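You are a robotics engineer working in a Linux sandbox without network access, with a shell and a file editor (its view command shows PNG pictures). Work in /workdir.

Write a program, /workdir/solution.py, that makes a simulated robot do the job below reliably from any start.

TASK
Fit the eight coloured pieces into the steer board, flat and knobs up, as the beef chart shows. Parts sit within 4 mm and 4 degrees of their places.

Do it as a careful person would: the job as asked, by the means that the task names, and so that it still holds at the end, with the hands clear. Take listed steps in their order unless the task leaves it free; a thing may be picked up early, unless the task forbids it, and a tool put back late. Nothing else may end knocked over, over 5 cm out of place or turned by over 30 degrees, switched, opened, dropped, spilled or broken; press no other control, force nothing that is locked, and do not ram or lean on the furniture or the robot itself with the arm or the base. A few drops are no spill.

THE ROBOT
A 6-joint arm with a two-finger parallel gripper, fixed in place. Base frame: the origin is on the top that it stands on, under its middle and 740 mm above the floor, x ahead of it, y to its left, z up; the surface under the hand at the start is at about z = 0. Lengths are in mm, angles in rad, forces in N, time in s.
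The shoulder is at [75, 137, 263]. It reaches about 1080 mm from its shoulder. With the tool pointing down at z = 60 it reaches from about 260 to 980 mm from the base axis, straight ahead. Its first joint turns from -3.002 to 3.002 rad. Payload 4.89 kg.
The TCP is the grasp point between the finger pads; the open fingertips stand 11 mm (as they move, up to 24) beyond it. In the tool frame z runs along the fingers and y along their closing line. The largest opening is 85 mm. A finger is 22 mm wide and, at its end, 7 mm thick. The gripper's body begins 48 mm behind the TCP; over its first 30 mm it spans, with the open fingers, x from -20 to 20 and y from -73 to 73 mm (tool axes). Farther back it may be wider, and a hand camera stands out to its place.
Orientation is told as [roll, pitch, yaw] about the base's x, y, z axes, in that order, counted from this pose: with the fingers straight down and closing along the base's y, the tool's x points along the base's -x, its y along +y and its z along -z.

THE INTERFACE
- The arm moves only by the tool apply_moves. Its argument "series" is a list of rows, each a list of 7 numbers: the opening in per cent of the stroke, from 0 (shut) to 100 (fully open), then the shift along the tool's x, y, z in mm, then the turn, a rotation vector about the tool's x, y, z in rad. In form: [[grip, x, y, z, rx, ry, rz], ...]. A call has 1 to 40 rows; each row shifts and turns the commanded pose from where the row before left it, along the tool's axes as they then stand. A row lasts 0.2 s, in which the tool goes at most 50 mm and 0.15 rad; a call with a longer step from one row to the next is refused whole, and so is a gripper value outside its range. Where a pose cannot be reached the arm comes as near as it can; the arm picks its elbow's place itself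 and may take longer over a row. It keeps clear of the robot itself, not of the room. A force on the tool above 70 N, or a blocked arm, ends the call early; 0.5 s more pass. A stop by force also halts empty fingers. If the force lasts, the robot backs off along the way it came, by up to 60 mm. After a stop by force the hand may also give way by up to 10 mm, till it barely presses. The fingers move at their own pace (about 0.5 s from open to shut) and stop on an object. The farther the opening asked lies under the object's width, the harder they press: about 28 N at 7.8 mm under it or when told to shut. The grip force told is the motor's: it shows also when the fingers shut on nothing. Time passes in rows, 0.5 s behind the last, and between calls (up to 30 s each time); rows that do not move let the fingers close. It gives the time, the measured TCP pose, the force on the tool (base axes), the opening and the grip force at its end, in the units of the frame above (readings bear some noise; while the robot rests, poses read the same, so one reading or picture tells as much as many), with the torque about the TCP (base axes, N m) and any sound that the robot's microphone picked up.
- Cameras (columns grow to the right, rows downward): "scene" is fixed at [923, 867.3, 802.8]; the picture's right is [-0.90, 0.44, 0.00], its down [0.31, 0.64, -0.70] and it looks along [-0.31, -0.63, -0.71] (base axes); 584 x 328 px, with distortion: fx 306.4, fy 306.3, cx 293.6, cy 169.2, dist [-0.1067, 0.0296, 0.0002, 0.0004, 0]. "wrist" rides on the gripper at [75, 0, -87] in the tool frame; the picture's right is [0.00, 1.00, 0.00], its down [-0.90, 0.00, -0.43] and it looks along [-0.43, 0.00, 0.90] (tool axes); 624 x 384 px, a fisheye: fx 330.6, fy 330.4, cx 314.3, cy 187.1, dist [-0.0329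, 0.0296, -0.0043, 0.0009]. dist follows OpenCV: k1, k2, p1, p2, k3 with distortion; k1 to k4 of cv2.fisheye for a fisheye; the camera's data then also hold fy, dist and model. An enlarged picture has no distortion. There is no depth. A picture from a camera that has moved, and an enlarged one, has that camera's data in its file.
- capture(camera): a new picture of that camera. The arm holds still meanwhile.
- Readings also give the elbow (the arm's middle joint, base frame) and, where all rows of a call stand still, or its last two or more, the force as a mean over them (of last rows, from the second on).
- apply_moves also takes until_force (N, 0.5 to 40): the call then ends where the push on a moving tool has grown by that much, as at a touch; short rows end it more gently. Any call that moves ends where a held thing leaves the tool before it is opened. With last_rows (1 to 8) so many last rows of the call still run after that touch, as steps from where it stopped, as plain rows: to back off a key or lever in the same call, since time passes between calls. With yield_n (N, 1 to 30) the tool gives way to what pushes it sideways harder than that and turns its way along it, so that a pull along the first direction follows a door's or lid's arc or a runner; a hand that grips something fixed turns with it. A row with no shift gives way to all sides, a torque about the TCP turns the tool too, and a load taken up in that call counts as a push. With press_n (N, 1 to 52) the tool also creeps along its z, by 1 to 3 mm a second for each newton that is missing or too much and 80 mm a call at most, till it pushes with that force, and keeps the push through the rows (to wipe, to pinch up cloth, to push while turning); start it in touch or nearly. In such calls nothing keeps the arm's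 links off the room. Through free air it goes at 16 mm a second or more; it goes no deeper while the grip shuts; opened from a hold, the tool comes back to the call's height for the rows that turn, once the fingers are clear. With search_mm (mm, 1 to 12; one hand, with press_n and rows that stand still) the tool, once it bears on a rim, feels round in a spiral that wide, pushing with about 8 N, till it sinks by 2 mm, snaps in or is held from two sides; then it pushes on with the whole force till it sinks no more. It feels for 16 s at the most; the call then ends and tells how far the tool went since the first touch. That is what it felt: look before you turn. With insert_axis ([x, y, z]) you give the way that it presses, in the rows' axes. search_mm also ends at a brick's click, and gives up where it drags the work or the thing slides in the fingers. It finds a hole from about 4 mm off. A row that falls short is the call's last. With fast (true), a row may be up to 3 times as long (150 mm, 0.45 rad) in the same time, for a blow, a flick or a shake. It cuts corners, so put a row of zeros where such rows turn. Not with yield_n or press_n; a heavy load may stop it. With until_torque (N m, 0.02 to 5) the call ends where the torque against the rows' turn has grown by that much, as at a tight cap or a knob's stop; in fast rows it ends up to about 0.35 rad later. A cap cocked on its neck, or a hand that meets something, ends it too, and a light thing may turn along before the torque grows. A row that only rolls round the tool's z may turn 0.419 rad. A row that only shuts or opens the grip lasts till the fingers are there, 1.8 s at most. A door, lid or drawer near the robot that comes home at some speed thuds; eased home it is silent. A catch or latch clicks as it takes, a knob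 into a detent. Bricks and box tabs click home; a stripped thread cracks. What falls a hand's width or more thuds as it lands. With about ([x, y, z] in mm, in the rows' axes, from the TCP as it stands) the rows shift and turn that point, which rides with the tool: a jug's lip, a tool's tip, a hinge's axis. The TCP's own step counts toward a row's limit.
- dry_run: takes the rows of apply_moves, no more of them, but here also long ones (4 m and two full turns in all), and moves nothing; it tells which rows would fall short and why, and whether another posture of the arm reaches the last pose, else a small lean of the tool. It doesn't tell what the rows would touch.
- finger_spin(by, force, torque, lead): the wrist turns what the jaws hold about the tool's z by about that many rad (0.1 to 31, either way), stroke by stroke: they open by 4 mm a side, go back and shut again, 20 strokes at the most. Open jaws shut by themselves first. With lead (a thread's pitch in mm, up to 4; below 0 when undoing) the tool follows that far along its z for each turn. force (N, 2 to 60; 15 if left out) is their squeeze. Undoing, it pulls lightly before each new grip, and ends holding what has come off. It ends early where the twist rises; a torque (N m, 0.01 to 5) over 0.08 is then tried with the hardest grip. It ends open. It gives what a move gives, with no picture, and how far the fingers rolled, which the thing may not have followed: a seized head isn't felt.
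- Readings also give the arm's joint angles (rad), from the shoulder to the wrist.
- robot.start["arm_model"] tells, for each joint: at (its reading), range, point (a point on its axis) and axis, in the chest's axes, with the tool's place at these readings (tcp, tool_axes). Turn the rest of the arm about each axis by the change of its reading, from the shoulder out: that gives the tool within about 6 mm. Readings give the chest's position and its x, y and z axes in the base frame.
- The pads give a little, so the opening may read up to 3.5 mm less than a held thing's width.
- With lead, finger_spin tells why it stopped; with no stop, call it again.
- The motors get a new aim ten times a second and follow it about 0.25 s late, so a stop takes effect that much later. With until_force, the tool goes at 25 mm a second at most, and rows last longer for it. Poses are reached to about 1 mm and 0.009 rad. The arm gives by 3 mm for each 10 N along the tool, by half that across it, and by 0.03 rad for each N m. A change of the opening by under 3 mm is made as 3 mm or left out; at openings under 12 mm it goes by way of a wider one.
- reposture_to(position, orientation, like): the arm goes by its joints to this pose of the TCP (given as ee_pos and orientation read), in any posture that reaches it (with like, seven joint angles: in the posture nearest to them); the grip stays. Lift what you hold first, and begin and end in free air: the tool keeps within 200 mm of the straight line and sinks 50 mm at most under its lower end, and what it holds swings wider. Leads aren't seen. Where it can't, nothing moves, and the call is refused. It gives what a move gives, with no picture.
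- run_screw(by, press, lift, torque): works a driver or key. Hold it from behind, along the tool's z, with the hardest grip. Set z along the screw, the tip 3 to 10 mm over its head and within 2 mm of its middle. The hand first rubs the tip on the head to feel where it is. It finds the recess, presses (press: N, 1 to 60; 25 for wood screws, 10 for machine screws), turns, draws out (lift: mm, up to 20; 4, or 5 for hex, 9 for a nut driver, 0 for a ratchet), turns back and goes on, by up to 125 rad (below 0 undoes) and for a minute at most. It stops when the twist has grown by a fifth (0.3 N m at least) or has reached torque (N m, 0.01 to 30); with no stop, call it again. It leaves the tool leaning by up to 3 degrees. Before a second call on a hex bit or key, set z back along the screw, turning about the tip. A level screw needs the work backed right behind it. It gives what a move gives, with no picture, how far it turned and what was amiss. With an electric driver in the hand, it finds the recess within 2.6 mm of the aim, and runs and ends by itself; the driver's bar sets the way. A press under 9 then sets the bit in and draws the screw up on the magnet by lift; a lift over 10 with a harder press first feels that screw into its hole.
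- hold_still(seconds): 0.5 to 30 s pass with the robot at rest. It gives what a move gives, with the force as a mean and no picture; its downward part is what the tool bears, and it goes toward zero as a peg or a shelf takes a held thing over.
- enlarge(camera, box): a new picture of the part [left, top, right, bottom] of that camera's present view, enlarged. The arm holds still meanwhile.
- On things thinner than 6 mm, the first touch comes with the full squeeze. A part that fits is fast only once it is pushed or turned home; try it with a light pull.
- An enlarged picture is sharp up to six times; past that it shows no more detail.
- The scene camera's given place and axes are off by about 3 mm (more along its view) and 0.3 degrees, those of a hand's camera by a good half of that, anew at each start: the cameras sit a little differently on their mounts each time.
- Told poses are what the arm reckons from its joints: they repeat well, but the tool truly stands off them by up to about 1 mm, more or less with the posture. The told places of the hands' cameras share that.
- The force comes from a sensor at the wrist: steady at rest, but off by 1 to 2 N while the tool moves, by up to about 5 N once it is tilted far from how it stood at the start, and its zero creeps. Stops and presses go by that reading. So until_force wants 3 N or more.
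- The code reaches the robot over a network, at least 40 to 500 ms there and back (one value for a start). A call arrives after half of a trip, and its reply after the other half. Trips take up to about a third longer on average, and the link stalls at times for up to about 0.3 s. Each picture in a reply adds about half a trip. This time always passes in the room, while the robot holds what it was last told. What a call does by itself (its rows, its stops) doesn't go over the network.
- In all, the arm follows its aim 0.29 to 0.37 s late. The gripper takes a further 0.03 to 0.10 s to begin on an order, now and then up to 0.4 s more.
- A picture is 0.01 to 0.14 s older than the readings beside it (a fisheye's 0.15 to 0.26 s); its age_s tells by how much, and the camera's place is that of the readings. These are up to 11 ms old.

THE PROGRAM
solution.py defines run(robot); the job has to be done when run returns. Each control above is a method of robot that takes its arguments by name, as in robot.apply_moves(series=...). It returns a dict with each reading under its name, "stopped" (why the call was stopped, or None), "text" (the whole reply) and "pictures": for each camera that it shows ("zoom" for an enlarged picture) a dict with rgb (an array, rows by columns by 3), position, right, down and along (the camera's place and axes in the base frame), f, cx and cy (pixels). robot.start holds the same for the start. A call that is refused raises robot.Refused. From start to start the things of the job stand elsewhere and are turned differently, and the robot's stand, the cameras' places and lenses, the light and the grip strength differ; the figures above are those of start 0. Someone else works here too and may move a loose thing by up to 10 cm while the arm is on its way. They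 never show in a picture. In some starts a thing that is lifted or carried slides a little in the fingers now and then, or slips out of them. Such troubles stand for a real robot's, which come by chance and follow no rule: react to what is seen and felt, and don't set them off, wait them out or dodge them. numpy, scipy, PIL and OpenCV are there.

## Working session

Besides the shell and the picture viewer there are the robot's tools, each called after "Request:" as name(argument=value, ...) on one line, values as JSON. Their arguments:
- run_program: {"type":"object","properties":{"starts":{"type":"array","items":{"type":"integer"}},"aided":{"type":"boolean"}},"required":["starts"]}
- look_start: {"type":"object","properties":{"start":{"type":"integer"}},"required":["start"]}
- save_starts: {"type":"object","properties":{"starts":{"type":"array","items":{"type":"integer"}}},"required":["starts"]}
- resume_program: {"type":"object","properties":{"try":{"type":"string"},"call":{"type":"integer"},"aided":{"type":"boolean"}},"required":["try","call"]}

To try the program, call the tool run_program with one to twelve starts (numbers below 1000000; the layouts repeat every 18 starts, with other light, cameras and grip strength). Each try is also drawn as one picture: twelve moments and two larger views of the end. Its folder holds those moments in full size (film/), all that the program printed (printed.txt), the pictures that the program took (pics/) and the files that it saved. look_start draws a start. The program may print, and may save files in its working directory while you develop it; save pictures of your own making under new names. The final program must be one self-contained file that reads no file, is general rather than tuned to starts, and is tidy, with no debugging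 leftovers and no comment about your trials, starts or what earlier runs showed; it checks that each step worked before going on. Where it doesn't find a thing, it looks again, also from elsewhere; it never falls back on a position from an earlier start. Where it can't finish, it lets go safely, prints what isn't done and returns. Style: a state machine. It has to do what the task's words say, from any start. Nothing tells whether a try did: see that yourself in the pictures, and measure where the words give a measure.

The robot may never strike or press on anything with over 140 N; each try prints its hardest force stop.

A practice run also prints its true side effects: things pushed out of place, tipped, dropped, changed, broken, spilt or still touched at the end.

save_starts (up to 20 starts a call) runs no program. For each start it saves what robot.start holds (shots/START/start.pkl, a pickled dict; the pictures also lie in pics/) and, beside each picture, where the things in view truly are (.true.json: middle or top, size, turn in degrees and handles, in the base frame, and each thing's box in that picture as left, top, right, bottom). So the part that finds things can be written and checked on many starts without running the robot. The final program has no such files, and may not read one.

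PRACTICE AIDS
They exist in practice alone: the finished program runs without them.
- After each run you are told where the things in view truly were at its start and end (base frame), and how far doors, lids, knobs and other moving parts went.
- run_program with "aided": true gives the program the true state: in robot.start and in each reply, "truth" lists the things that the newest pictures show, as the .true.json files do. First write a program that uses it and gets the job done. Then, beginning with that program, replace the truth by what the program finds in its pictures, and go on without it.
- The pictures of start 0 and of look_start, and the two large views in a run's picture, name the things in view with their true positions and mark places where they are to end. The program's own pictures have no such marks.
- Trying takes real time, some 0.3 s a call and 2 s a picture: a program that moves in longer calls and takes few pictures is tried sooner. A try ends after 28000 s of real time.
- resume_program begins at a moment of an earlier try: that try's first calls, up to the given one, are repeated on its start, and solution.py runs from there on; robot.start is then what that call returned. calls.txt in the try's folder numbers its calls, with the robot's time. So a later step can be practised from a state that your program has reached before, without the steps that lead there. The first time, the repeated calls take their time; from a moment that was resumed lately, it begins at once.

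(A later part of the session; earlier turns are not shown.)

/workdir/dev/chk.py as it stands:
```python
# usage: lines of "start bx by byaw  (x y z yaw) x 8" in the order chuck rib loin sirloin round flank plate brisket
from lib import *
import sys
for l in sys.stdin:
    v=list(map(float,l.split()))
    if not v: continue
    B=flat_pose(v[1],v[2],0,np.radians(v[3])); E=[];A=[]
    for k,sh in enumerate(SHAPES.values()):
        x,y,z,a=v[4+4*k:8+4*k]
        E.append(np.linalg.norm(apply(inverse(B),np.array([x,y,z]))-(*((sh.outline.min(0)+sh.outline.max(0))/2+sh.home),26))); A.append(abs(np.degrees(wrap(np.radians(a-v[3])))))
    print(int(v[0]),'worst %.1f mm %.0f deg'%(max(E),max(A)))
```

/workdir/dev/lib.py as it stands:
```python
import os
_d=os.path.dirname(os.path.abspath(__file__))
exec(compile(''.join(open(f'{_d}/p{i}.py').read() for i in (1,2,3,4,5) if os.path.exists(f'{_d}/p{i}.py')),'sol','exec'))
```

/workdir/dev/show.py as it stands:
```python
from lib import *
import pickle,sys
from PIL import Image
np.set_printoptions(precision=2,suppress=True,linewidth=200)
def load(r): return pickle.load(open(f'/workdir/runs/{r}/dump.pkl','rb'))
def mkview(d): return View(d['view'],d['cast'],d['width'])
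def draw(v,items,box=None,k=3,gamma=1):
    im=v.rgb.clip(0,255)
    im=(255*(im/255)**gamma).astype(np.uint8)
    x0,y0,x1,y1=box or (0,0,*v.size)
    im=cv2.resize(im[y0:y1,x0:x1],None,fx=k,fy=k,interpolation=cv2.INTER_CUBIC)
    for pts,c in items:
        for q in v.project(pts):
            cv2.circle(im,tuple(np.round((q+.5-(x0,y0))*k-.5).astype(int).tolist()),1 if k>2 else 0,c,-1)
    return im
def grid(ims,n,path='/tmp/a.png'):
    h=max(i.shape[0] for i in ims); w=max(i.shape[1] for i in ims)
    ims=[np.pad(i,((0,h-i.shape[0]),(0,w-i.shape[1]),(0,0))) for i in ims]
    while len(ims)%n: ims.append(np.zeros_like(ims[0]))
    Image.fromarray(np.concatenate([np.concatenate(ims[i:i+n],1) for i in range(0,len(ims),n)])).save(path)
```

Request:
run_program(starts=[108,109,110,111,112,113,114,115,116])

```text
start 108: the program ran to its end; ended at 350 s after 266 calls; force stops 0; side effects: none; picture: runs/023_start108/film.png
truly, at the start (base frame, mm): steer board middle [587.0, 188.0, 10.0], turned 140.0 degrees; chuck piece middle [220.0, -129.0, 16.0], turned 91.0 degrees; rib piece middle [404.0, -107.0, 16.0], turned 159.0 degrees; loin piece middle [804.0, 262.0, 16.0], turned -102.0 degrees; sirloin piece middle [340.0, 66.0, 16.0], turned 58.0 degrees; round piece middle [890.0, 372.0, 16.0], turned -135.0 degrees; flank piece middle [801.0, 509.0, 16.0], turned -114.0 degrees; plate piece middle [1029.0, 281.0, 16.0], turned 38.0 degrees; brisket piece middle [333.0, -326.0, 16.0], turned -148.0 degrees
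truly, at the end (base frame, mm): steer board middle [587.0, 188.0, 10.0], turned 140.0 degrees; chuck piece middle [612.0, 113.0, 26.0], turned 139.0 degrees; rib piece middle [566.0, 149.0, 26.0], turned 140.0 degrees; loin piece middle [531.0, 180.0, 26.0], turned 139.0 degrees; sirloin piece middle [497.0, 210.0, 26.0], turned 140.0 degrees; round piece middle [477.0, 256.0, 26.0], turned 139.0 degrees; flank piece middle [546.0, 250.0, 26.0], turned 139.0 degrees; plate piece middle [595.0, 206.0, 26.0], turned 139.0 degrees; brisket piece middle [644.0, 167.0, 26.0], turned 140.0 degrees; beef chart middle [866.0, -23.0, 133.0], turned -132.0 degrees
Setback with the chuck: a move ended early (stopped in row 6: the held thing left the tool; the commanded pose is now the measured one)
All eight pieces are in the board.

start 109: the program ran to its end; ended at 491 s after 290 calls; force stops 0; side effects: none; picture: runs/023_start109/film.png
truly, at the start (base frame, mm): steer board middle [584.0, 126.0, 10.0], turned -142.0 degrees; chuck piece middle [277.0, -73.0, 16.0], turned 173.0 degrees; rib piece middle [390.0, -36.0, 16.0], turned -131.0 degrees; loin piece middle [693.0, 398.0, 16.0], turned 36.0 degrees; sirloin piece middle [443.0, -184.0, 16.0], turned 37.0 degrees; round piece middle [894.0, 387.0, 16.0], turned 80.0 degrees; flank piece middle [751.0, 531.0, 16.0], turned 149.0 degrees; plate piece middle [849.0, 262.0, 16.0], turned 176.0 degrees; brisket piece middle [364.0, -263.0, 16.0], turned -177.0 degrees; beef chart middle [776.0, -113.0, 133.0], turned -141.0 degrees
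truly, at the end (base frame, mm): steer board middle [584.0, 126.0, 10.0], turned -142.0 degrees; chuck piece middle [663.0, 134.0, 26.0], turned -143.0 degrees; rib piece middle [618.0, 98.0, 26.0], turned -142.0 degrees; loin piece middle [579.0, 70.0, 26.0], turned -142.0 degrees; sirloin piece middle [544.0, 43.0, 26.0], turned -142.0 degrees; round piece middle [495.0, 33.0, 26.0], turned -142.0 degrees; flank piece middle [515.0, 99.0, 26.0], turned -143.0 degrees; plate piece middle [568.0, 138.0, 26.0], turned -142.0 degrees; brisket piece middle [616.0, 177.0, 26.0], turned -142.0 degrees; beef chart middle [776.0, -113.0, 133.0], turned -141.0 degrees
Setback with the sirloin: it is out of reach
Setback with the plate: the fingers missed the knob
All eight pieces are in the board.

start 110: the program ran to its end; ended at 471 s after 268 calls; force stops 0; side effects: none; picture: runs/023_start110/film.png
truly, at the start (base frame, mm): steer board middle [624.0, -192.0, 10.0], turned 82.0 degrees; chuck piece middle [1085.0, -74.0, 16.0], turned 36.0 degrees; rib piece middle [941.0, -60.0, 16.0], turned 33.0 degrees; loin piece middle [371.0, -150.0, 16.0], turned 102.0 degrees; sirloin piece middle [853.0, -66.0, 16.0], turned -175.0 degrees; round piece middle [272.0, 100.0, 16.0], turned -124.0 degrees; flank piece middle [283.0, -344.0, 16.0], turned -157.0 degrees; plate piece middle [294.0, -72.0, 16.0], turned -1.0 degrees; brisket piece middle [852.0, -297.0, 16.0], turned -93.0 degrees; beef chart middle [611.0, 156.0, 133.0], turned 1.0 degrees
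truly, at the end (base frame, mm): steer board middle [624.0, -192.0, 10.0], turned 82.0 degrees; chuck piece middle [574.0, -254.0, 26.0], turned 82.0 degrees; rib piece middle [580.0, -197.0, 26.0], turned 81.0 degrees; loin piece middle [589.0, -149.0, 26.0], turned 82.0 degrees; sirloin piece middle [595.0, -104.0, 26.0], turned 82.0 degrees; round piece middle [623.0, -64.0, 26.0], turned 82.0 degrees; flank piece middle [655.0, -125.0, 26.0], turned 82.0 degrees; plate piece middle [645.0, -190.0, 26.0], turned 81.0 degrees; brisket piece middle [637.0, -252.0, 26.0], turned 82.0 degrees; beef chart middle [611.0, 156.0, 133.0], turned 1.0 degrees
All eight pieces are in the board.

start 111: the program ran to its end; ended at 382 s after 255 calls; force stops 0; side effects: none; picture: runs/023_start111/film.png
truly, at the start (base frame, mm): steer board middle [524.0, 126.0, 10.0], turned -144.0 degrees; chuck piece middle [185.0, -160.0, 16.0], turned 142.0 degrees; rib piece middle [509.0, -250.0, 16.0], turned -122.0 degrees; loin piece middle [758.0, 376.0, 16.0], turned -57.0 degrees; sirloin piece middle [370.0, -194.0, 16.0], turned 71.0 degrees; round piece middle [909.0, 406.0, 16.0], turned 10.0 degrees; flank piece middle [811.0, 533.0, 16.0], turned -57.0 degrees; plate piece middle [817.0, 251.0, 16.0], turned -154.0 degrees; brisket piece middle [259.0, -285.0, 16.0], turned -37.0 degrees; beef chart middle [785.0, -105.0, 133.0], turned -130.0 degrees
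truly, at the end (base frame, mm): steer board middle [524.0, 126.0, 10.0], turned -144.0 degrees; chuck piece middle [604.0, 133.0, 26.0], turned -144.0 degrees; rib piece middle [558.0, 97.0, 26.0], turned -144.0 degrees; loin piece middle [518.0, 70.0, 26.0], turned -144.0 degrees; sirloin piece middle [481.0, 44.0, 26.0], turned -144.0 degrees; round piece middle [432.0, 35.0, 26.0], turned -144.0 degrees; flank piece middle [454.0, 100.0, 26.0], turned -144.0 degrees; plate piece middle [509.0, 139.0, 26.0], turned -144.0 degrees; brisket piece middle [558.0, 177.0, 26.0], turned -144.0 degrees; beef chart middle [785.0, -105.0, 133.0], turned -130.0 degrees
Setback with the rib: the fingers missed the knob
All eight pieces are in the board.

start 112: the program ran to its end; ended at 399 s after 282 calls; force stops 0; side effects: none; picture: runs/023_start112/film.png
truly, at the start (base frame, mm): steer board middle [415.0, -589.0, 10.0], turned 5.0 degrees; chuck piece middle [114.0, -294.0, 16.0], turned -90.0 degrees; rib piece middle [443.0, -348.0, 16.0], turned 145.0 degrees; loin piece middle [284.0, -840.0, 16.0], turned 31.0 degrees; sirloin piece middle [133.0, -549.0, 16.0], turned -2.0 degrees; round piece middle [138.0, -994.0, 16.0], turned -127.0 degrees; flank piece middle [322.0, -976.0, 16.0], turned -56.0 degrees; plate piece middle [122.0, -826.0, 16.0], turned 60.0 degrees; brisket piece middle [400.0, -183.0, 16.0], turned -81.0 degrees
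truly, at the end (base frame, mm): steer board middle [415.0, -589.0, 10.0], turned 5.0 degrees; chuck piece middle [344.0, -554.0, 26.0], turned 5.0 degrees; rib piece middle [401.0, -547.0, 26.0], turned 5.0 degrees; loin piece middle [449.0, -544.0, 26.0], turned 5.0 degrees; sirloin piece middle [494.0, -540.0, 26.0], turned 5.0 degrees; round piece middle [540.0, -559.0, 26.0], turned 5.0 degrees; flank piece middle [487.0, -603.0, 26.0], turned 5.0 degrees; plate piece middle [422.0, -608.0, 26.0], turned 5.0 degrees; brisket piece middle [360.0, -615.0, 26.0], turned 5.0 degrees
Setback with the brisket: the fingers missed the knob
All eight pieces are in the board.

start 113: the program ran to its end; ended at 382 s after 264 calls; force stops 0; side effects: none; picture: runs/023_start113/film.png
truly, at the start (base frame, mm): steer board middle [574.0, 339.0, 10.0], turned -38.0 degrees; chuck piece middle [357.0, 174.0, 16.0], turned 43.0 degrees; rib piece middle [353.0, -155.0, 16.0], turned -175.0 degrees; loin piece middle [813.0, 402.0, 16.0], turned -83.0 degrees; sirloin piece middle [442.0, -28.0, 16.0], turned -106.0 degrees; round piece middle [949.0, 526.0, 16.0], turned -176.0 degrees; flank piece middle [752.0, 645.0, 16.0], turned 60.0 degrees; plate piece middle [909.0, 337.0, 16.0], turned -172.0 degrees; brisket piece middle [383.0, 58.0, 16.0], turned 61.0 degrees
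truly, at the end (base frame, mm): steer board middle [574.0, 339.0, 10.0], turned -38.0 degrees; chuck piece middle [546.0, 412.0, 26.0], turned -37.0 degrees; rib piece middle [594.0, 379.0, 26.0], turned -38.0 degrees; loin piece middle [629.0, 349.0, 26.0], turned -37.0 degrees; sirloin piece middle [665.0, 321.0, 26.0], turned -38.0 degrees; round piece middle [686.0, 276.0, 26.0], turned -38.0 degrees; flank piece middle [617.0, 279.0, 26.0], turned -38.0 degrees; plate piece middle [565.0, 320.0, 26.0], turned -38.0 degrees; brisket piece middle [515.0, 357.0, 26.0], turned -37.0 degrees; beef chart middle [811.0, 44.0, 133.0], turned -131.0 degrees
All eight pieces are in the board.

start 114: the program ran to its end; ended at 391 s after 239 calls; force stops 0; side effects: none; picture: runs/023_start114/film.png
truly, at the start (base frame, mm): steer board middle [616.0, -261.0, 10.0], turned 176.0 degrees; chuck piece middle [132.0, -263.0, 16.0], turned 127.0 degrees; rib piece middle [287.0, -153.0, 16.0], turned 17.0 degrees; loin piece middle [915.0, -275.0, 16.0], turned 82.0 degrees; sirloin piece middle [270.0, -335.0, 16.0], turned 110.0 degrees; round piece middle [1033.0, -337.0, 16.0], turned 134.0 degrees; flank piece middle [924.0, -98.0, 16.0], turned -10.0 degrees; plate piece middle [884.0, -409.0, 16.0], turned -168.0 degrees; brisket piece middle [129.0, -385.0, 16.0], turned 31.0 degrees
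truly, at the end (base frame, mm): steer board middle [616.0, -261.0, 10.0], turned 176.0 degrees; chuck piece middle [680.0, -307.0, 26.0], turned 176.0 degrees; rib piece middle [623.0, -305.0, 26.0], turned 176.0 degrees; loin piece middle [575.0, -300.0, 26.0], turned 176.0 degrees; sirloin piece middle [529.0, -297.0, 26.0], turned 176.0 degrees; round piece middle [487.0, -272.0, 26.0], turned 176.0 degrees; flank piece middle [546.0, -236.0, 26.0], turned 176.0 degrees; plate piece middle [612.0, -241.0, 26.0], turned 176.0 degrees; brisket piece middle [674.0, -244.0, 26.0], turned 176.0 degrees; beef chart middle [531.0, -558.0, 133.0], turned 175.0 degrees
All eight pieces are in the board.

start 115: the program ran to its end; ended at 453 s after 312 calls; force stops 0; side effects: none; picture: runs/023_start115/film.png
truly, at the start (base frame, mm): steer board middle [636.0, -285.0, 10.0], turned -90.0 degrees; chuck piece middle [374.0, -110.0, 16.0], turned -88.0 degrees; rib piece middle [443.0, -309.0, 16.0], turned 147.0 degrees; loin piece middle [996.0, -275.0, 16.0], turned 87.0 degrees; sirloin piece middle [425.0, -421.0, 16.0], turned -26.0 degrees; round piece middle [986.0, -387.0, 16.0], turned 116.0 degrees; flank piece middle [833.0, -115.0, 16.0], turned -142.0 degrees; plate piece middle [921.0, -599.0, 16.0], turned -144.0 degrees; brisket piece middle [163.0, -453.0, 16.0], turned -48.0 degrees
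truly, at the end (base frame, mm): steer board middle [636.0, -285.0, 10.0], turned -90.0 degrees; chuck piece middle [679.0, -218.0, 26.0], turned -90.0 degrees; rib piece middle [680.0, -276.0, 26.0], turned -90.0 degrees; loin piece middle [677.0, -324.0, 26.0], turned -90.0 degrees; sirloin piece middle [677.0, -369.0, 26.0], turned -90.0 degrees; round piece middle [655.0, -413.0, 26.0], turned -90.0 degrees; flank piece middle [615.0, -356.0, 26.0], turned -90.0 degrees; plate piece middle [617.0, -291.0, 26.0], turned -90.0 degrees; brisket piece middle [616.0, -227.0, 26.0], turned -90.0 degrees; beef chart middle [602.0, -600.0, 133.0], turned 180.0 degrees
Setback with the round: the fingers missed the knob
Setback with the loin: a move ended early (stopped in row 9: the held thing left the tool; the commanded pose is now the measured one)
All eight pieces are in the board.

start 116: the program ran to its end; ended at 428 s after 288 calls; force stops 0; side effects: none; picture: runs/023_start116/film.png
truly, at the start (base frame, mm): steer board middle [608.0, 188.0, 10.0], turned 36.0 degrees; chuck piece middle [278.0, -26.0, 16.0], turned 54.0 degrees; rib piece middle [409.0, -74.0, 16.0], turned 144.0 degrees; loin piece middle [924.0, 412.0, 16.0], turned 9.0 degrees; sirloin piece middle [351.0, 52.0, 16.0], turned -93.0 degrees; round piece middle [1068.0, 275.0, 16.0], turned 47.0 degrees; flank piece middle [752.0, 429.0, 16.0], turned -69.0 degrees; plate piece middle [914.0, 265.0, 16.0], turned -54.0 degrees; brisket piece middle [539.0, -198.0, 16.0], turned -102.0 degrees
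truly, at the end (base frame, mm): steer board middle [608.0, 188.0, 10.0], turned 36.0 degrees; chuck piece middle [529.0, 181.0, 26.0], turned 36.0 degrees; rib piece middle [575.0, 218.0, 26.0], turned 36.0 degrees; loin piece middle [614.0, 244.0, 26.0], turned 36.0 degrees; sirloin piece middle [651.0, 271.0, 26.0], turned 36.0 degrees; round piece middle [700.0, 278.0, 26.0], turned 36.0 degrees; flank piece middle [678.0, 214.0, 26.0], turned 36.0 degrees; plate piece middle [624.0, 176.0, 26.0], turned 36.0 degrees; brisket piece middle [574.0, 137.0, 26.0], turned 36.0 degrees; beef chart middle [796.0, -29.0, 133.0], turned -131.0 degrees
All eight pieces are in the board.
```

```bash
cd /workdir/runs/023_start109; ls pics | head -60 | tr '\n' ' '; echo; sed -n '62,100p' calls.txt | tr '\n' ';'; cd /workdir/dev; python chk.py <<'E'
108 587 188 140 612 113 26 139 566 149 26 140 531 180 26 139 497 210 26 140 477 256 26 139 546 250 26 139 595 206 26 139 644 167 26 140
109 584 126 -142 663 134 26 -143 618 98 26 -142 579 70 26 -142 544 43 26 -142 495 33 26 -142 515 99 26 -143 568 138 26 -142 616 177 26 -142
110 624 -192 82 574 -254 26 82 580 -197 26 81 589 -149 26 82 595 -104 26 82 623 -64 26 82 655 -125 26 82 645 -190 26 81 637 -252 26 82
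111 524 126 -144 604 133 26 -144 558 97 26 -144 518 70 26 -144 481 44 26 -144 432 35 26 -144 454 100 26 -144 509 139 26 -144 558 177 26 -144
112 415 -589 5 344 -554 26 5 401 -547 26 5 449 -544 26 5 494 -540 26 5 540 -559 26 5 487 -603 26 5 422 -608 26 5 360 -615 26 5
113 574 339 -38 546 412 26 -37 594 379 26 -38 629 349 26 -37 665 321 26 -38 686 276 26 -38 617 279 26 -38 565 320 26 -38 515 357 26 -37
114 616 -261 176 680 -307 26 176 623 -305 26 176 575 -300 26 176 529 -297 26 176 487 -272 26 176 546 -236 26 176 612 -241 26 176 674 -244 26 176
115 636 -285 -90 679 -218 26 -90 680 -276 26 -90 677 -324 26 -90 677 -369 26 -90 655 -413 26 -90 615 -356 26 -90 617 -291 26 -90 616 -227 26 -90
116 608 188 36 529 181 26 36 575 218 26 36 614 244 26 36 651 271 26 36 700 278 26 36 678 214 26 36 624 176 26 36 574 137 26 36
E
```

```text
000_scene.json 000_scene.png 000_wrist.json 000_wrist.png 002_scene.json 002_scene.png 003_scene.json 003_scene.png 007_zoom.json 007_zoom.png 010_zoom.json 010_zoom.png 012_scene.json 012_scene.png 013_zoom.json 013_zoom.png 017_zoom.json 017_zoom.png 029_wrist.json 029_wrist.png 033_wrist.json 033_wrist.png 040_wrist.json 040_wrist.png 043_wrist.json 043_wrist.png 055_zoom.json 055_zoom.png 057_scene.json 057_scene.png 058_zoom.json 058_zoom.png 062_zoom.json 062_zoom.png 074_wrist.json 074_wrist.png 078_wrist.json 078_wrist.png 090_zoom.json 090_zoom.png 091_scene.json 091_scene.png 092_zoom.json 092_zoom.png 095_zoom.json 095_zoom.png 101_zoom.json 101_zoom.png 102_scene.json 102_scene.png 103_zoom.json 103_zoom.png 106_zoom.json 106_zoom.png 110_zoom.json 110_zoom.png 113_zoom.json 113_zoom.png 124_wrist.json 124_wrist.png 
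62 109.5 s apply_moves;63 110.9 s apply_moves;64 112.6 s apply_moves;65 114.0 s apply_moves;66 115.3 s apply_moves;67 117.2 s apply_moves;68 119.2 s apply_moves;69 119.6 s dry_run;70 123.4 s apply_moves;71 123.8 s enlarge;72 124.6 s capture;73 125.4 s enlarge;74 126.5 s dry_run;75 129.5 s apply_moves;76 129.9 s enlarge;77 133.9 s apply_moves;78 135.1 s apply_moves;79 135.5 s dry_run;80 138.3 s apply_moves;81 138.7 s enlarge;82 139.6 s capture;83 140.4 s enlarge;84 141.2 s dry_run;85 144.0 s apply_moves;86 144.5 s enlarge;87 145.1 s dry_run;88 148.1 s apply_moves;89 148.5 s enlarge;90 149.4 s dry_run;91 154.1 s apply_moves;92 154.5 s enlarge;93 155.3 s dry_run;94 157.6 s apply_moves;95 159.9 s apply_moves;96 161.3 s apply_moves;97 162.6 s apply_moves;98 164.8 s apply_moves;99 165.1 s dry_run;100 174.1 s apply_moves;108 worst 1.3 mm 1 deg
109 worst 1.4 mm 1 deg
110 worst 1.6 mm 1 deg
111 worst 1.4 mm 0 deg
112 worst 0.8 mm 0 deg
113 worst 1.1 mm 1 deg
114 worst 1.9 mm 0 deg
115 worst 2.1 mm 0 deg
116 worst 1.3 mm 0 deg
```

```bash
cd /workdir/dev; cat > v14.py <<'E'
from show import *
P='/workdir/runs/023_start109/pics/'
ims=[np.array(Image.open(P+n+'.png').convert('RGB')) for n in ('090_zoom','091_scene','092_zoom','095_zoom','103_zoom','106_zoom','110_zoom','113_zoom')]
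grid([cv2.resize(i,None,fx=330/i.shape[1],fy=330/i.shape[1]) for i in ims],4)
E
python v14.py; cat /workdir/runs/023_start109/pics/092_zoom.json
```

```text
{"position": [944.0, 896.8, 755.5], "right": [-0.8517, 0.524, 0.0], "down": [0.3474, 0.5647, -0.7486], "along": [-0.3923, -0.6376, -0.663], "f": 1844.9, "cx": 470.5, "cy": 471.0, "age_s": 0.081}
```

View /tmp/a.png

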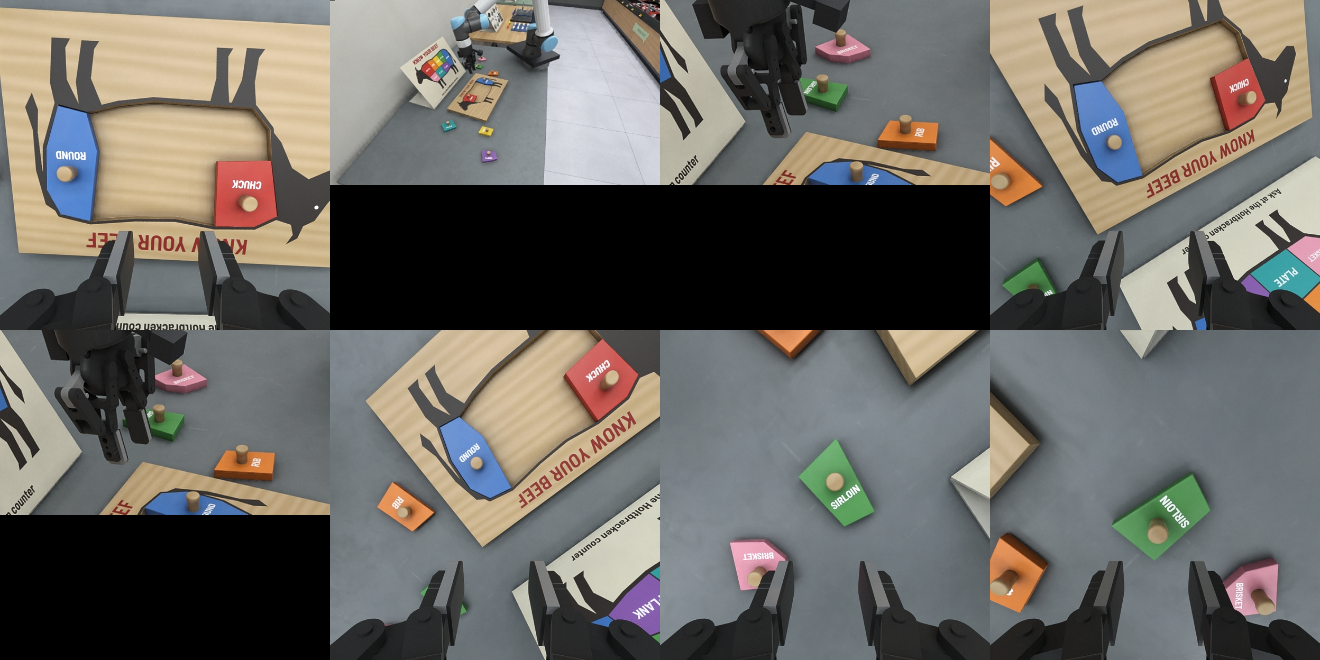

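```bash
cd /workdir && md5sum solution.py && wc -l dev/p*.py && cat dev/build.sh && cat dev/p5*.py
```

```text
d1f455fd6067d3da9fbf2b0baf71d0fe  solution.py
  208 dev/p1.py
  538 dev/p2.py
  281 dev/p3.py
  142 dev/p4.py
  555 dev/p5.py
 1724 total
#!/bin/sh
cd /workdir/dev
if [ "$1" = final ]; then cat p[1-5].py | grep -v '# DEBUG' > ../solution.py; else cat p[1-5].py > ../solution.py; fi
python -m py_compile ../solution.py && wc -l ../solution.py


# --------------------------------------------------------------------------- the way into the recess

ORDER = ("round", "chuck", "sirloin", "rib", "loin", "brisket", "flank", "plate")
HOVER = 26.0            # height of a piece's underside while it is lined up: just over the fitted ones
ALLOWED_SHIFT, ALLOWED_TURN = 3.0, np.radians(3)       # a piece that sits farther off than this is fitted anew


def way_in(shape, seated):
    """Where a piece has the most room to go down, that room, and where it then leaves the most to the others."""
    offsets = np.mgrid[-3:3.1:0.2, -3:3.1:0.2].reshape(2, -1).T
    offsets = offsets[np.linalg.norm(offsets, axis=1) <= 3]
    own = shape.outline + shape.home
    moved, others = own + offsets[:, None], [apply(pose, at_height(SHAPES[name].outline, 0))[:, :2]
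                                             for name, pose in seated.items()]
    gaps = [depth_in(RECESS, moved), -depth_in(own, RECESS - offsets[:, None])]
    for other in others:
        gaps += [-depth_in(other, moved), -depth_in(own, other - offsets[:, None])]
    room = np.concatenate(gaps, 1).min(1)
    entry = np.argmax(room - 0.05 * np.linalg.norm(offsets, axis=1))
    beyond = shape.edge + shape.home + 3 * shape.normal
    open_sides = np.any([(depth_in(other.cut, beyond) > 0) & (name not in seated) for name, other in SHAPES.items()], 0)
    away = -unit(shape.normal[open_sides].sum(0))
    wish = offsets @ away - 0.4 * (offsets**2).sum(1) - 10 * np.maximum(0.6 - room, 0)
    rest = np.argmax(wish) if open_sides.any() else entry
    return shape.home + offsets[entry], room[entry], shape.home + offsets[rest]


# --------------------------------------------------------------------------- the job

MOST_SETBACKS = 10      # for any one piece
TAKEN, SET_ASIDE, INSERTED = range(3)
DRAG = 80.0             # how far a piece is drawn when its knob is out of reach


class Job:
    """A state machine: each state is a method that does one step, checks it and returns the next state."""

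    def __init__(self, robot):
        self.robot = robot
        self.room = Room()
        self.arm = Arm(robot, self.room)
        self.chart_in_scene = None      # the chart as the scene camera has it, to notice when it is moved
        self.board = None
        self.height_error = 0.0         # how much too high the hand camera sees things
        self.seated = {}                # the poses of the pieces that lie at their seats, in the board's frame
        self.strays = set()             # the pieces in or over the recess that aren't fitted
        self.handled = {}               # what was last done with each piece: TAKEN, SET_ASIDE or INSERTED
        self.sightings = {}             # where each loose piece was last seen
        self.overview = None            # the latest picture of the whole board
        self.shape = None               # the piece in work
        self.piece = None               # its pose while it lies
        self.grip = None                # the tool's pose in its frame
        self.pull = None                # the shift by which it is to be dragged
        self.in_view = None             # its pose in the hand camera's frame, while it is held
        self.misses = 0                 # how often fitting it has been begun anew since it was taken
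        self.setbacks, self.takes, self.insertions = Counter(), Counter(), Counter()       # by piece

    def run(self):
        state = self.survey
        while state is not None:
            try:
                print(f"[{self.arm.reading['time']:.0f}]", state.__name__, self.shape and self.shape.name)  # DEBUG
                state = state()
            except (Setback, self.robot.Refused, np.linalg.LinAlgError) as trouble:
                name = self.shape.name if self.shape else "board"
                print(f"Setback with the {name}: {trouble}")
                self.setbacks[name] += 1
                state = self.recover if self.setbacks[name] <= MOST_SETBACKS + 3 else self.give_up

    # ----- looking round

    def sweep(self):
        """Yields pictures of the table that the hand camera takes from one place after another."""
        for distance, heights in ((600, (430, 520)), (230, (300, 380, 460)), (880, (430, 520))):
            for bearing in np.radians([0, 35, 70, 105, -35, -70, -105]):
                target = np.array([AXIS_X + distance * np.cos(bearing), distance * np.sin(bearing), 0])
                if self.room.chart is not None and not self.room.on_table(target):
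                    continue
                if self.arm.face(target + at_height(rectangle(-60, -60, 60, 60), 0), heights):
                    yield self.arm.capture("wrist")

    def views(self):
        """Yields the scene camera's picture, then those of a sweep, with the scene again in between."""
        yield self.arm.capture("scene")
        for view in self.sweep():
            yield view
            yield self.arm.capture("scene")

    def spots(self, view, shape):
        """Where on the table a picture may show a piece; from afar, the board's lettering is left out."""
        places = [place for place in spot_piece(view, shape, self.room.chart) if self.room.on_table(place)]
        if view.opening is None and self.board is not None:
            return [place for place in places if depth_in(BOARD_OUTLINE, apply(inverse(self.board), place)) < -12]
        return places

    def look_over_scene(self):
        """A new picture of the scene; notes where loose pieces show and whether the chart has been moved."""
        scene = self.arm.capture("scene")
        chart = find_chart(scene)
        if chart is not None and chart_evidence(scene, chart) > chart_evidence(scene, self.chart_in_scene) + 2:
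            self.room.chart = self.chart_in_scene = chart
            self.measure_chart()
        self.note_spots(scene)
        return scene

    def note_spots(self, view):
        for name, shape in SHAPES.items():
            spots = self.spots(view, shape)
            if spots and name not in self.seated:
                self.sightings[name] = spots[0]

    def measure_chart(self):
        chart = self.room.chart
        normal = chart[:3, :3] @ (0, -np.sin(CHART_SLOPE), np.cos(CHART_SLOPE))
        if self.arm.face(apply(chart, on_chart(PRINT_EDGE[::10])), (380, 450, 520), normal):
            fit = fit_edges(self.arm.close_up(), ChartModel(), chart, [10, 10, 2, 0.004, 0.004, 0.03], [3, 1.5], 25)
            print("   chart", fit.share, fit.count, (inverse(chart) @ fit.pose)[:3, 3])  # DEBUG
            if fit.share > 0.6:
                self.room.chart = levelled(fit.pose, 0)

    def seated_pieces(self):
        return [(SHAPES[name], pose, THICKNESS - 3) for name, pose in self.seated.items()]

    def survey(self):
        """Finds the chart, which the arm must not touch."""
        self.arm.move(shifted(self.arm.pose, max(340 - self.arm.pose[2, 3], 5) * UP))
        self.room.chart = next((chart for chart in map(find_chart, self.views()) if chart is not None), None)
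        if self.room.chart is None:
            raise Setback("the chart is nowhere to be seen")
        self.chart_in_scene = self.room.chart
        scene = self.arm.capture("scene")
        fit = find_board(scene, self.room.on_table)
        self.board = fit and levelled(fit.pose, 0)
        self.note_spots(scene)
        self.measure_chart()
        return self.check

    def seek_board(self):
        """Finds the board, and makes sure of it from above."""
        self.board = None
        for view in self.views():
            fit = find_board(view, self.room.on_table)
            if fit is not None and self.look_at_board(levelled(fit.pose, 0)):
                return self.inspect
        raise Setback("the board is nowhere to be seen")

    def board_in(self, view, guess, pieces):
        """The board as a near view has it, where it was guessed to be or else anywhere; or None."""
        fit = measure_board(view, guess, pieces)
        if fit is None:
            fit = find_board(view, self.room.on_table)
            fit = fit and measure_board(view, fit.pose, pieces)
        return fit

    def look_at_board(self, guess):
        """Measures the board from above, and the pieces in it; tells whether it was there."""
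        if not self.arm.face(apply(guess, at_height(grid_in(RIM, 20, -12), BOARD_TOP)), (260, 300, 350)):
            return False
        view = self.overview = self.arm.close_up()
        fit = self.board_in(view, guess, self.seated_pieces())
        DUMP.append(dict(kind="board", view=self.arm.last, cast=self.arm.casts["wrist"], width=view.opening, board=guess, seated=dict(self.seated), truth=self.arm.truth))  # DEBUG
        if fit is None:
            return False
        self.board, self.height_error = levelled(fit.pose, 0), fit.pose[2, 3]
        print("   board", round(fit.share, 2), fit.count, fit.pose[:3, 3].round(1), np.degrees(yaw_of(fit.pose)).round(2))  # DEBUG
        poses = {name: measure_seated(view, shape, fit.pose, self.proof_needed(name)) for name, shape in SHAPES.items()}
        self.seated = {name: pose for name, pose in poses.items() if pose is not None}
        self.strays = {name for name in self.waiting() if lies_over_recess(view, SHAPES[name], fit.pose)}
        return True

    def proof_needed(self, name):
        """The share of a seated piece's edges that has to show; less once it has often been felt to go down."""
        return 0.87 - 0.12 * np.clip(self.insertions[name] - 1, 0, 3)

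    def is_fitted(self, name):
        pose = self.seated.get(name)
        return (pose is not None and self.handled.get(name) == INSERTED and abs(yaw_of(pose)) < ALLOWED_TURN
                and np.linalg.norm(pose[:2, 3] - SHAPES[name].home) < ALLOWED_SHIFT)

    def waiting(self):
        return [name for name in ORDER
                if not self.is_fitted(name) and max(self.setbacks[name], self.takes[name]) < MOST_SETBACKS]

    def check(self):
        """Looks at the board anew."""
        if self.room.chart is None:
            return self.survey
        return self.inspect if self.board is not None and self.look_at_board(self.board) else self.seek_board

    def inspect(self):
        """Chooses the next piece. One that has slipped may lie on others, and strays are in the way: they go first."""
        if len(self.seated) >= STOP_AFTER: return self.finish  # DEBUG
        if not self.waiting():
            return self.finish
        self.shape = SHAPES[min(self.waiting(), key=lambda name: (
            self.setbacks[name] // 3, self.handled.get(name) != TAKEN, name not in self.strays))]
        if self.shape.name not in self.seated:
            return self.find
        self.piece = self.board @ self.seated.pop(self.shape.name)
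        return self.approach

    # ----- taking a piece

    def looks_for(self, shape):
        """Yields pictures that may show a piece well enough to measure it, the cheapest first."""
        yield self.overview
        remembered = self.sightings.get(shape.name)
        scene = self.look_over_scene()
        places = self.spots(scene, shape)[:3]
        for place in places:
            corner = np.clip(scene.project(place) - (48, 27), 0, scene.size - (96, 54))
            yield self.arm.enlarge("scene", (*corner, *(corner + (96, 54))))
        if remembered is not None and all(np.linalg.norm(place - remembered) > 50 for place in places):
            places.insert(0, remembered)
        yield from self.looks_at(places)
        for view in self.sweep():
            yield from self.looks_at(self.spots(view, shape)[:2])

    def looks_at(self, places):
        for place in places:
            if self.arm.face(place + at_height(rectangle(-70, -70, 70, 70), 0), (240, 300, 380)):
                yield self.arm.close_up()

    def measure_in(self, view):
        """The pose of the piece in work, wherever it shows in a picture; or None."""
        poses = (measure_loose(view, self.shape, place) for place in self.spots(view, self.shape)[:3])
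        pose = next((pose for pose in poses if pose is not None), None)
        if pose is None:
            return None
        pose = shifted(pose, -self.height_error * UP)
        on_board = depth_in(BOARD_OUTLINE, apply(inverse(self.board), pose[:3, 3])) > 0
        level = min((RECESS_FLOOR, BOARD_TOP) if on_board else (0.0,), key=lambda z: abs(pose[2, 3] - z))
        return levelled(pose, level) if tilt_of(pose) < 0.04 and pose[2, 3] < level + 5 else pose

    def find(self):
        """Finds the piece in work."""
        for view in self.looks_for(self.shape):
            self.piece = self.measure_in(view)
            if self.piece is not None:
                self.sightings[self.shape.name] = self.piece[:3, 3]
                return self.approach
        self.setbacks[self.shape.name] += 2
        raise Setback("it is nowhere to be seen")

    def approach(self):
        """Brings the hand over the knob, till a look from there shows that it stands right."""
        for looks in range(5):
            costs = grip_costs(self.room, self.piece, self.board @ self.shape.seat)
            stand_offs = moved_by(self.piece @ GRIPS, back=STAND_OFF)
            near = np.array([apart(pose, self.arm.pose, 100) < 20 for pose in stand_offs]) & (looks > 0)
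            costs -= 1.5 * near
            for _ in range(10):
                best = np.argmin(costs)
                if not np.isfinite(costs[best]):
                    return self.draw_nearer
                self.grip = GRIPS[best]
                stand_off, *rest = pick_up_poses(self.piece @ self.grip, self.piece[2, 3])
                print("   grip", np.degrees(GRIP_KINDS[best, :2]).round(), GRIP_KINDS[best, 2], costs[best].round(1), near[best], self.piece[:3, 3].round(1), np.degrees([yaw_of(self.piece), tilt_of(self.piece)]).round(1))  # DEBUG
                if near[best] and self.arm.accepts([stand_off, *rest]):
                    return self.grasp
                if not near[best] and self.arm.travel(stand_off, rest):
                    break
                costs[[apart(self.grip, other, 100) < 15 for other in GRIPS]] = np.inf
            else:
                raise Setback("no way leads to its knob")
            self.piece = self.measure_in(self.arm.close_up())
            DUMP.append(dict(kind="stand", view=self.arm.last, cast=self.arm.casts["wrist"], width=self.arm.reading["width"], shape=self.shape.name, piece=self.piece, board=self.board, chart=self.room.chart, truth=self.arm.truth))  # DEBUG
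            if self.piece is None:
                raise Setback("it no longer lies where it was seen")
< truncated 5 characters >   raise Setback("it doesn't lie still")

    def draw_nearer(self):
        """For a piece whose knob is out of reach: goes to a part of it by which it can be dragged into reach."""
        seat = self.board @ self.shape.seat
        shifts = DRAG * turn(2, np.radians(np.arange(0, 360, 20)))[:, :, 0]
        ends = np.array([shifted(self.piece, shift) for shift in shifts])
        costs = np.array([grip_costs(self.room, end, seat).min() for end in ends])
        costs += (np.maximum(15 - self.room_at(ends), 0) / 5)**2
        touches = self.piece @ fingertip_touches(self.shape)
        for shift in shifts[np.argsort(costs)[:np.isfinite(costs).sum()][:3]]:
            costs = awkwardness(self.room, dragging_poses(touches, shift))
            print("   drag", shift.round(), costs.min())  # DEBUG
            for best in np.argsort(costs)[:np.isfinite(costs).sum()][:12:4]:
                stand_off, above, touch, end, _ = dragging_poses(touches[best], shift)
                if self.arm.travel(stand_off, [above, touch, end]):
                    self.grip, self.pull = inverse(self.piece) @ touch, shift
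                    return self.drag
        raise Setback("it is out of reach")

    def drag(self):
        """Presses the shut fingertips on the piece and draws it along."""
        piece = self.measure_in(self.arm.close_up())
        if piece is None or apart(piece, self.piece, self.shape.radius) > 20:
            raise Setback("it no longer lies where it was seen")
        self.takes[self.shape.name] += 1
        touch = make_pose(apply(piece, self.grip[:3, 3]), self.arm.pose[:3, :3])
        self.arm.set_grip(SHUT)
        self.arm.move(moved_by(touch, 12))
        if not self.arm.feel(shifted(touch, -5 * UP), 4, 2):
            raise Setback("the fingertips missed it")
        print("   touch", (self.arm.pose - touch)[:3, 3], self.arm.reading["wrist_force"])  # DEBUG
        self.arm.wipe(shifted(self.arm.pose, self.pull), 8)
        print("   dragged", (self.arm.pose - touch)[:3, 3], self.arm.reading["wrist_force"], self.arm.reading["text"])  # DEBUG
        self.arm.move(moved_by(self.arm.pose, 12), moved_by(self.arm.pose, 25, STAND_OFF))
        self.arm.set_grip(AJAR)
        dragged = self.measure_in(self.arm.close_up())
        if dragged is None or apart(piece, dragged, 0) < DRAG / 4:
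            raise Setback("it didn't follow the fingertips")
        self.sightings[self.shape.name] = dragged[:3, 3]
        return self.check

    def grasp(self):
        """Takes the piece by its knob and lifts it."""
        _, tool, *lift = pick_up_poses(self.piece @ self.grip, self.piece[2, 3])
        self.takes[self.shape.name] += 1
        self.arm.move(moved_by(tool, back=50), moved_by(tool, back=28))
        if self.arm.feel(tool, 7, 4):
            if apart(self.arm.pose, tool, 0) > 5:
                raise Setback("the fingers met something on their way to the knob")
            self.arm.move(moved_by(self.arm.pose, back=3))
        self.arm.set_grip(SHUT)
        print("   width", self.arm.reading["width"], self.arm.reading["wrist_force"], (inverse(tool) @ self.arm.pose)[:3, 3].round(1))  # DEBUG
        if not self.arm.holds_knob:
            raise Setback("the fingers missed the knob")
        self.grip = inverse(self.piece) @ self.arm.pose
        self.handled[self.shape.name] = TAKEN
        self.misses = 0
        self.arm.load = carried_balls(self.shape, inverse(self.grip))
        self.arm.move(*lift)
        return self.carry

    # ----- carrying it

    def held_pose(self):
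        if not self.arm.holds_knob:
            raise Setback("it slipped out of the fingers")
        return self.arm.pose @ inverse(self.grip)

    def carry(self):
        """Takes the piece to above its seat, if that is free and it can be fitted as it is held."""
        self.held_pose()
        if any(self.setbacks[name] < 3 for name in self.strays - {self.shape.name}):
            return self.set_aside
        over, *rest = stages = put_down_poses(self.board @ self.shape.seat @ self.grip, RECESS_FLOOR)
        upright = -0.3 < self.grip[2, 0] < 0.58 and abs(self.grip[2, 1]) < 0.3
        cost = awkwardness(self.room, [pose[None] for pose in stages])[0]
        print("   carry cost", cost, upright)  # DEBUG
        return self.lower if upright and cost < REGRIP_COST + 4 and self.arm.travel(over, rest) else self.set_aside

    def room_at(self, poses):
        """How much room the piece in work would have at these poses on the table."""
        points = at_height(outline_points(self.shape.outline, 25)[0], 0)
        points = points @ poses[:, :3, :3].transpose(0, 2, 1) + poses[:, None, :3, 3]
        chart = rectangle(-CHART_HALF_WIDTH, -CHART_HALF_DEPTH, CHART_HALF_WIDTH, REACH)
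        gaps = [-depth_in(BOARD_OUTLINE, apply(inverse(self.board), points)),
                -depth_in(chart, apply(inverse(self.room.chart), points))]
        gaps += [np.linalg.norm(points[..., :2] - place[:2], axis=-1) - SHAPES[name].radius
                 for name, place in self.sightings.items() if name != self.shape.name and name not in self.seated]
        return np.min(gaps, 0).min(1)

    def free_poses(self):
        """Poses on the bare table, among the job's things, that have room for the piece in work; and their costs."""
        scene = self.look_over_scene()
        known = np.r_[list(self.sightings.values()), apply(self.board, at_height(grown(BOARD_OUTLINE, 10), 0))]
        places = at_height(grid_in(cv2.convexHull(known[:, :2].astype(np.float32))[:, 0].astype(float), 25, 0), 0)
        places = places[depth_in(BOARD_OUTLINE, apply(inverse(self.board), places)) < -30]
        patches = places[:, None] + at_height(grid_in(rectangle(-45, -45, 45, 45), 8, 0), 0)
        coloured = sum(scene.share(colour, patches) for colour in COLOURS)
        yaws = np.radians(np.arange(0, 360, 15))
        poses = np.array([flat_pose(*place, yaw) for place in places for yaw in yaws]).reshape(-1, 4, 4)
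        room = self.room_at(poses)
        costs = np.repeat(10 * coloured, len(yaws)) + (np.maximum(45 - room, 0) / 25)**2
        costs += np.linalg.norm(poses[:, :3, 3] - self.arm.pose[:3, 3], axis=1) / 600
        return poses[room > 8], costs[room > 8]

    def set_aside(self):
        """Sets the piece down where it can be taken with a grip that also serves at its seat."""
        self.held_pose()
        poses, costs = self.free_poses()
        if not len(poses):
            raise Setback("the table has no free place")
        costs += awkwardness(self.room, put_down_poses(poses @ self.grip, 0), self.arm.load)
        order = np.argsort(costs)[:np.isfinite(costs).sum()][:300:15]
        seat = self.board @ self.shape.seat
        for index in sorted(order, key=lambda i: costs[i] + grip_costs(self.room, poses[i], seat).min())[:5]:
            over, *rest = put_down_poses(poses[index] @ self.grip, 0)
            print("   aside", len(poses), poses[index][:2, 3].round(), costs[index].round(1))  # DEBUG
            if self.arm.travel(over, rest):
                self.set_down()
                return self.check
        raise Setback("no way leads to a free place")

    def set_down(self):
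        """Lowers the piece till it touches, and lets it go."""
        height = self.held_pose()[2, 3]
        if height > 12:
            self.arm.feel(shifted(self.arm.pose, (8 - height) * UP), 5, 4)
        if self.arm.holds_knob and self.held_pose()[2, 3] < 10:
            self.arm.feel(shifted(self.arm.pose, -14 * UP), 4, 2)
        self.sightings[self.shape.name] = levelled(self.held_pose(), 0)[:3, 3]
        self.handled[self.shape.name] = SET_ASIDE
        self.let_go()

    def let_go(self):
        self.arm.load = NO_LOAD
        self.arm.set_grip(RELEASE)
        self.arm.move(moved_by(self.arm.pose, back=25))
        self.arm.grip = AJAR
        self.arm.move(moved_by(self.arm.pose, back=STAND_OFF - 25))

    # ----- fitting it

    def sight(self):
        """A picture of the held piece, and the board as it shows there. Using both cancels the camera's errors."""
        view = self.arm.capture("wrist")
        held = self.shape, inverse(self.board) @ self.held_pose(), 0
        board = self.board_in(view, self.board, self.seated_pieces() + [held])
        DUMP.append(dict(kind="sight", view=self.arm.last, cast=self.arm.casts["wrist"], width=view.opening, shape=self.shape.name, held=self.held_pose(), board=self.board, seated=dict(self.seated), tool=self.arm.pose, truth=self.arm.truth, time=self.arm.reading["time"]))  # DEBUG
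        if board is None:
            raise Setback("the board no longer lies where it was seen")
        self.board = levelled(board.pose, 0)
        print("   sight board", round(board.share, 2), board.count, board.pose[:3, 3].round(1))  # DEBUG
        return view, board.pose

    def relate(self, view, board):
        """The held piece's pose in the frame of the board in a picture; also renews the grip's pose."""
        held = inverse(board) @ view.pose @ self.in_view
        self.grip = inverse(self.board @ held) @ self.arm.pose
        return held

    def tool_for(self, place, z):
        """The tool's pose that puts the held piece at a place and height in the board's frame."""
        return self.board @ flat_pose(*place, z) @ self.grip

    def raise_piece(self, z):
        """Lifts the held piece straight up, till its lowest corner is at height z."""
        lowest = apply(self.held_pose(), self.shape.corners)[:, 2].min()
        self.arm.move(shifted(self.arm.pose, max(z - lowest, 3) * UP))

    def lower(self):
        """Measures how the piece hangs in the fingers, then brings it down to just above its way into the recess."""
        entry, _, _ = way_in(self.shape, self.seated)
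        view, board = self.sight()
        pose = measure_held(view, self.shape, board @ inverse(self.board) @ self.held_pose())
        if pose is None:
            raise Setback("it doesn't show in the fingers as it was taken")
        self.in_view = inverse(view.pose) @ pose
        if apart(self.relate(view, board), shifted(self.shape.seat, (CARRY - RECESS_FLOOR) * UP), 100) > 12:
            self.count_miss("it doesn't keep still over its seat")
            self.raise_piece(CARRY)
            return self.carry
        self.arm.move(self.tool_for(entry, CARRY))
        if self.arm.feel(self.tool_for(entry, HOVER), 6, 4):
            raise Setback("it met something above its seat")
        return self.align

    def align(self):
        """Lines the piece up with its way into the recess."""
        entry, room, _ = way_in(self.shape, self.seated)
        radius = 0.8 * self.shape.radius
        for looks in range(6):
            view, board = self.sight()
            held = self.relate(view, board)
            error = apart(levelled(held, 0), flat_pose(*entry, 0), radius)
            print("   align", (held[:2, 3] - entry).round(2), held[2, 3].round(1), np.degrees(yaw_of(held)).round(2), "error", error.round(2), "room", room.round(2))  # DEBUG
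            if error > 4 or (self.misses < 2 and not still_held(view, self.shape, view.pose @ self.in_view)):
                break
            allowed = max(0.4 * room, 0.3) + 0.08 * looks
            if error < allowed:
                return self.insert
            self.arm.adjust(self.tool_for(entry, HOVER), radius, allowed - 0.1)
        return self.try_again("it couldn't be lined up")

    def count_miss(self, trouble):
        self.misses += 1
        if self.misses > 4:
            raise Setback(trouble)

    def try_again(self, trouble):
        self.count_miss(trouble)
        self.raise_piece(CARRY)
        return self.carry

    def insert(self):
        """Lowers the piece to the floor of the recess, slides it to its place and lets it go."""
        _, _, rest = way_in(self.shape, self.seated)
        self.arm.feel(shifted(self.arm.pose, (RECESS_FLOOR + 2 - self.held_pose()[2, 3]) * UP), 4, 2)
        print("   down", self.held_pose()[2, 3].round(1), self.arm.reading["stopped"], self.arm.reading["wrist_force"])  # DEBUG
        if self.held_pose()[2, 3] > RECESS_FLOOR + 3.5:
            return self.try_again("it doesn't go into the recess")
        self.arm.feel(self.tool_for(rest, RECESS_FLOOR + 1.5), 4, 2)
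        self.arm.feel(shifted(self.arm.pose, -6 * UP), 4, 2)
        print("   floor", self.held_pose()[2, 3].round(1), self.arm.reading["wrist_force"], "rest", (rest - self.shape.home).round(1))  # DEBUG
        self.seated[self.shape.name] = inverse(self.board) @ self.held_pose()
        self.handled[self.shape.name] = INSERTED
        self.insertions[self.shape.name] += 1
        self.let_go()
        return self.check

    # ----- setbacks and the end

    def recover(self):
        """Gets the hand empty and into free air."""
        if self.arm.holds_knob:
            try:
                self.raise_piece(CARRY)
                self.set_aside()
            except Setback:
                if self.arm.holds_knob:
                    self.set_down()
        self.arm.load = NO_LOAD
        if self.arm.pose[2, 3] < 100:
            self.let_go()
        self.arm.set_grip(AJAR)
        return self.check

    def give_up(self):
        """Lets go of what the hand holds, as gently as it still can."""
        try:
            if self.arm.holds_knob:
                self.set_down()
        except (Setback, self.robot.Refused):
            self.arm.set_grip(AJAR)
        return self.finish

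    def finish(self):
        """Tells what the last look at the board showed."""
        missing = [name for name in ORDER if not self.is_fitted(name)]
        print("Not fitted: " + ", ".join(missing) if missing else "All eight pieces are in the board.")


DUMP = []  # DEBUG
STOP_AFTER = 9  # DEBUG
import builtins  # DEBUG
LOG = []  # DEBUG
def print(*a):  # DEBUG
    line = " ".join(map(str, a)); LOG.append(line)  # DEBUG
    if not line.startswith((" ", "[")) or __name__ == "lib": builtins.print(line[:150])  # DEBUG
def verdict(truth):  # DEBUG
    T = {t["name"].split()[0]: t for t in truth}  # DEBUG
    B = flat_pose(*T["steer"]["centre"][:2], 0, np.radians(T["steer"]["yaw"])); out = []  # DEBUG
    for n, sh in SHAPES.items():  # DEBUG
        if n not in T: out.append(n + "?"); continue  # DEBUG
        e = apply(inverse(B), np.array(T[n]["centre"])) - (*((sh.outline.min(0) + sh.outline.max(0)) / 2 + sh.home), 26)  # DEBUG
        out.append(f"{np.linalg.norm(e):.1f}/{np.degrees(wrap(np.radians(T[n]['yaw'] - T['steer']['yaw']))):.0f}")  # DEBUG
    print("TRUTH", *out)  # DEBUG
def run(robot):
    np.set_printoptions(precision=2, suppress=True, linewidth=200)  # DEBUG
    import atexit; atexit.register(lambda: open("log.txt", "w").write("\n".join(LOG)))  # DEBUG
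    Job(robot).run()
    if "truth" in robot.start: verdict(robot.capture(camera="wrist")["truth"])  # DEBUG
    open("log.txt", "w").write("\n".join(LOG))  # DEBUG
    import pickle; pickle.dump(DUMP, open("dump.pkl", "wb"))  # DEBUG
```

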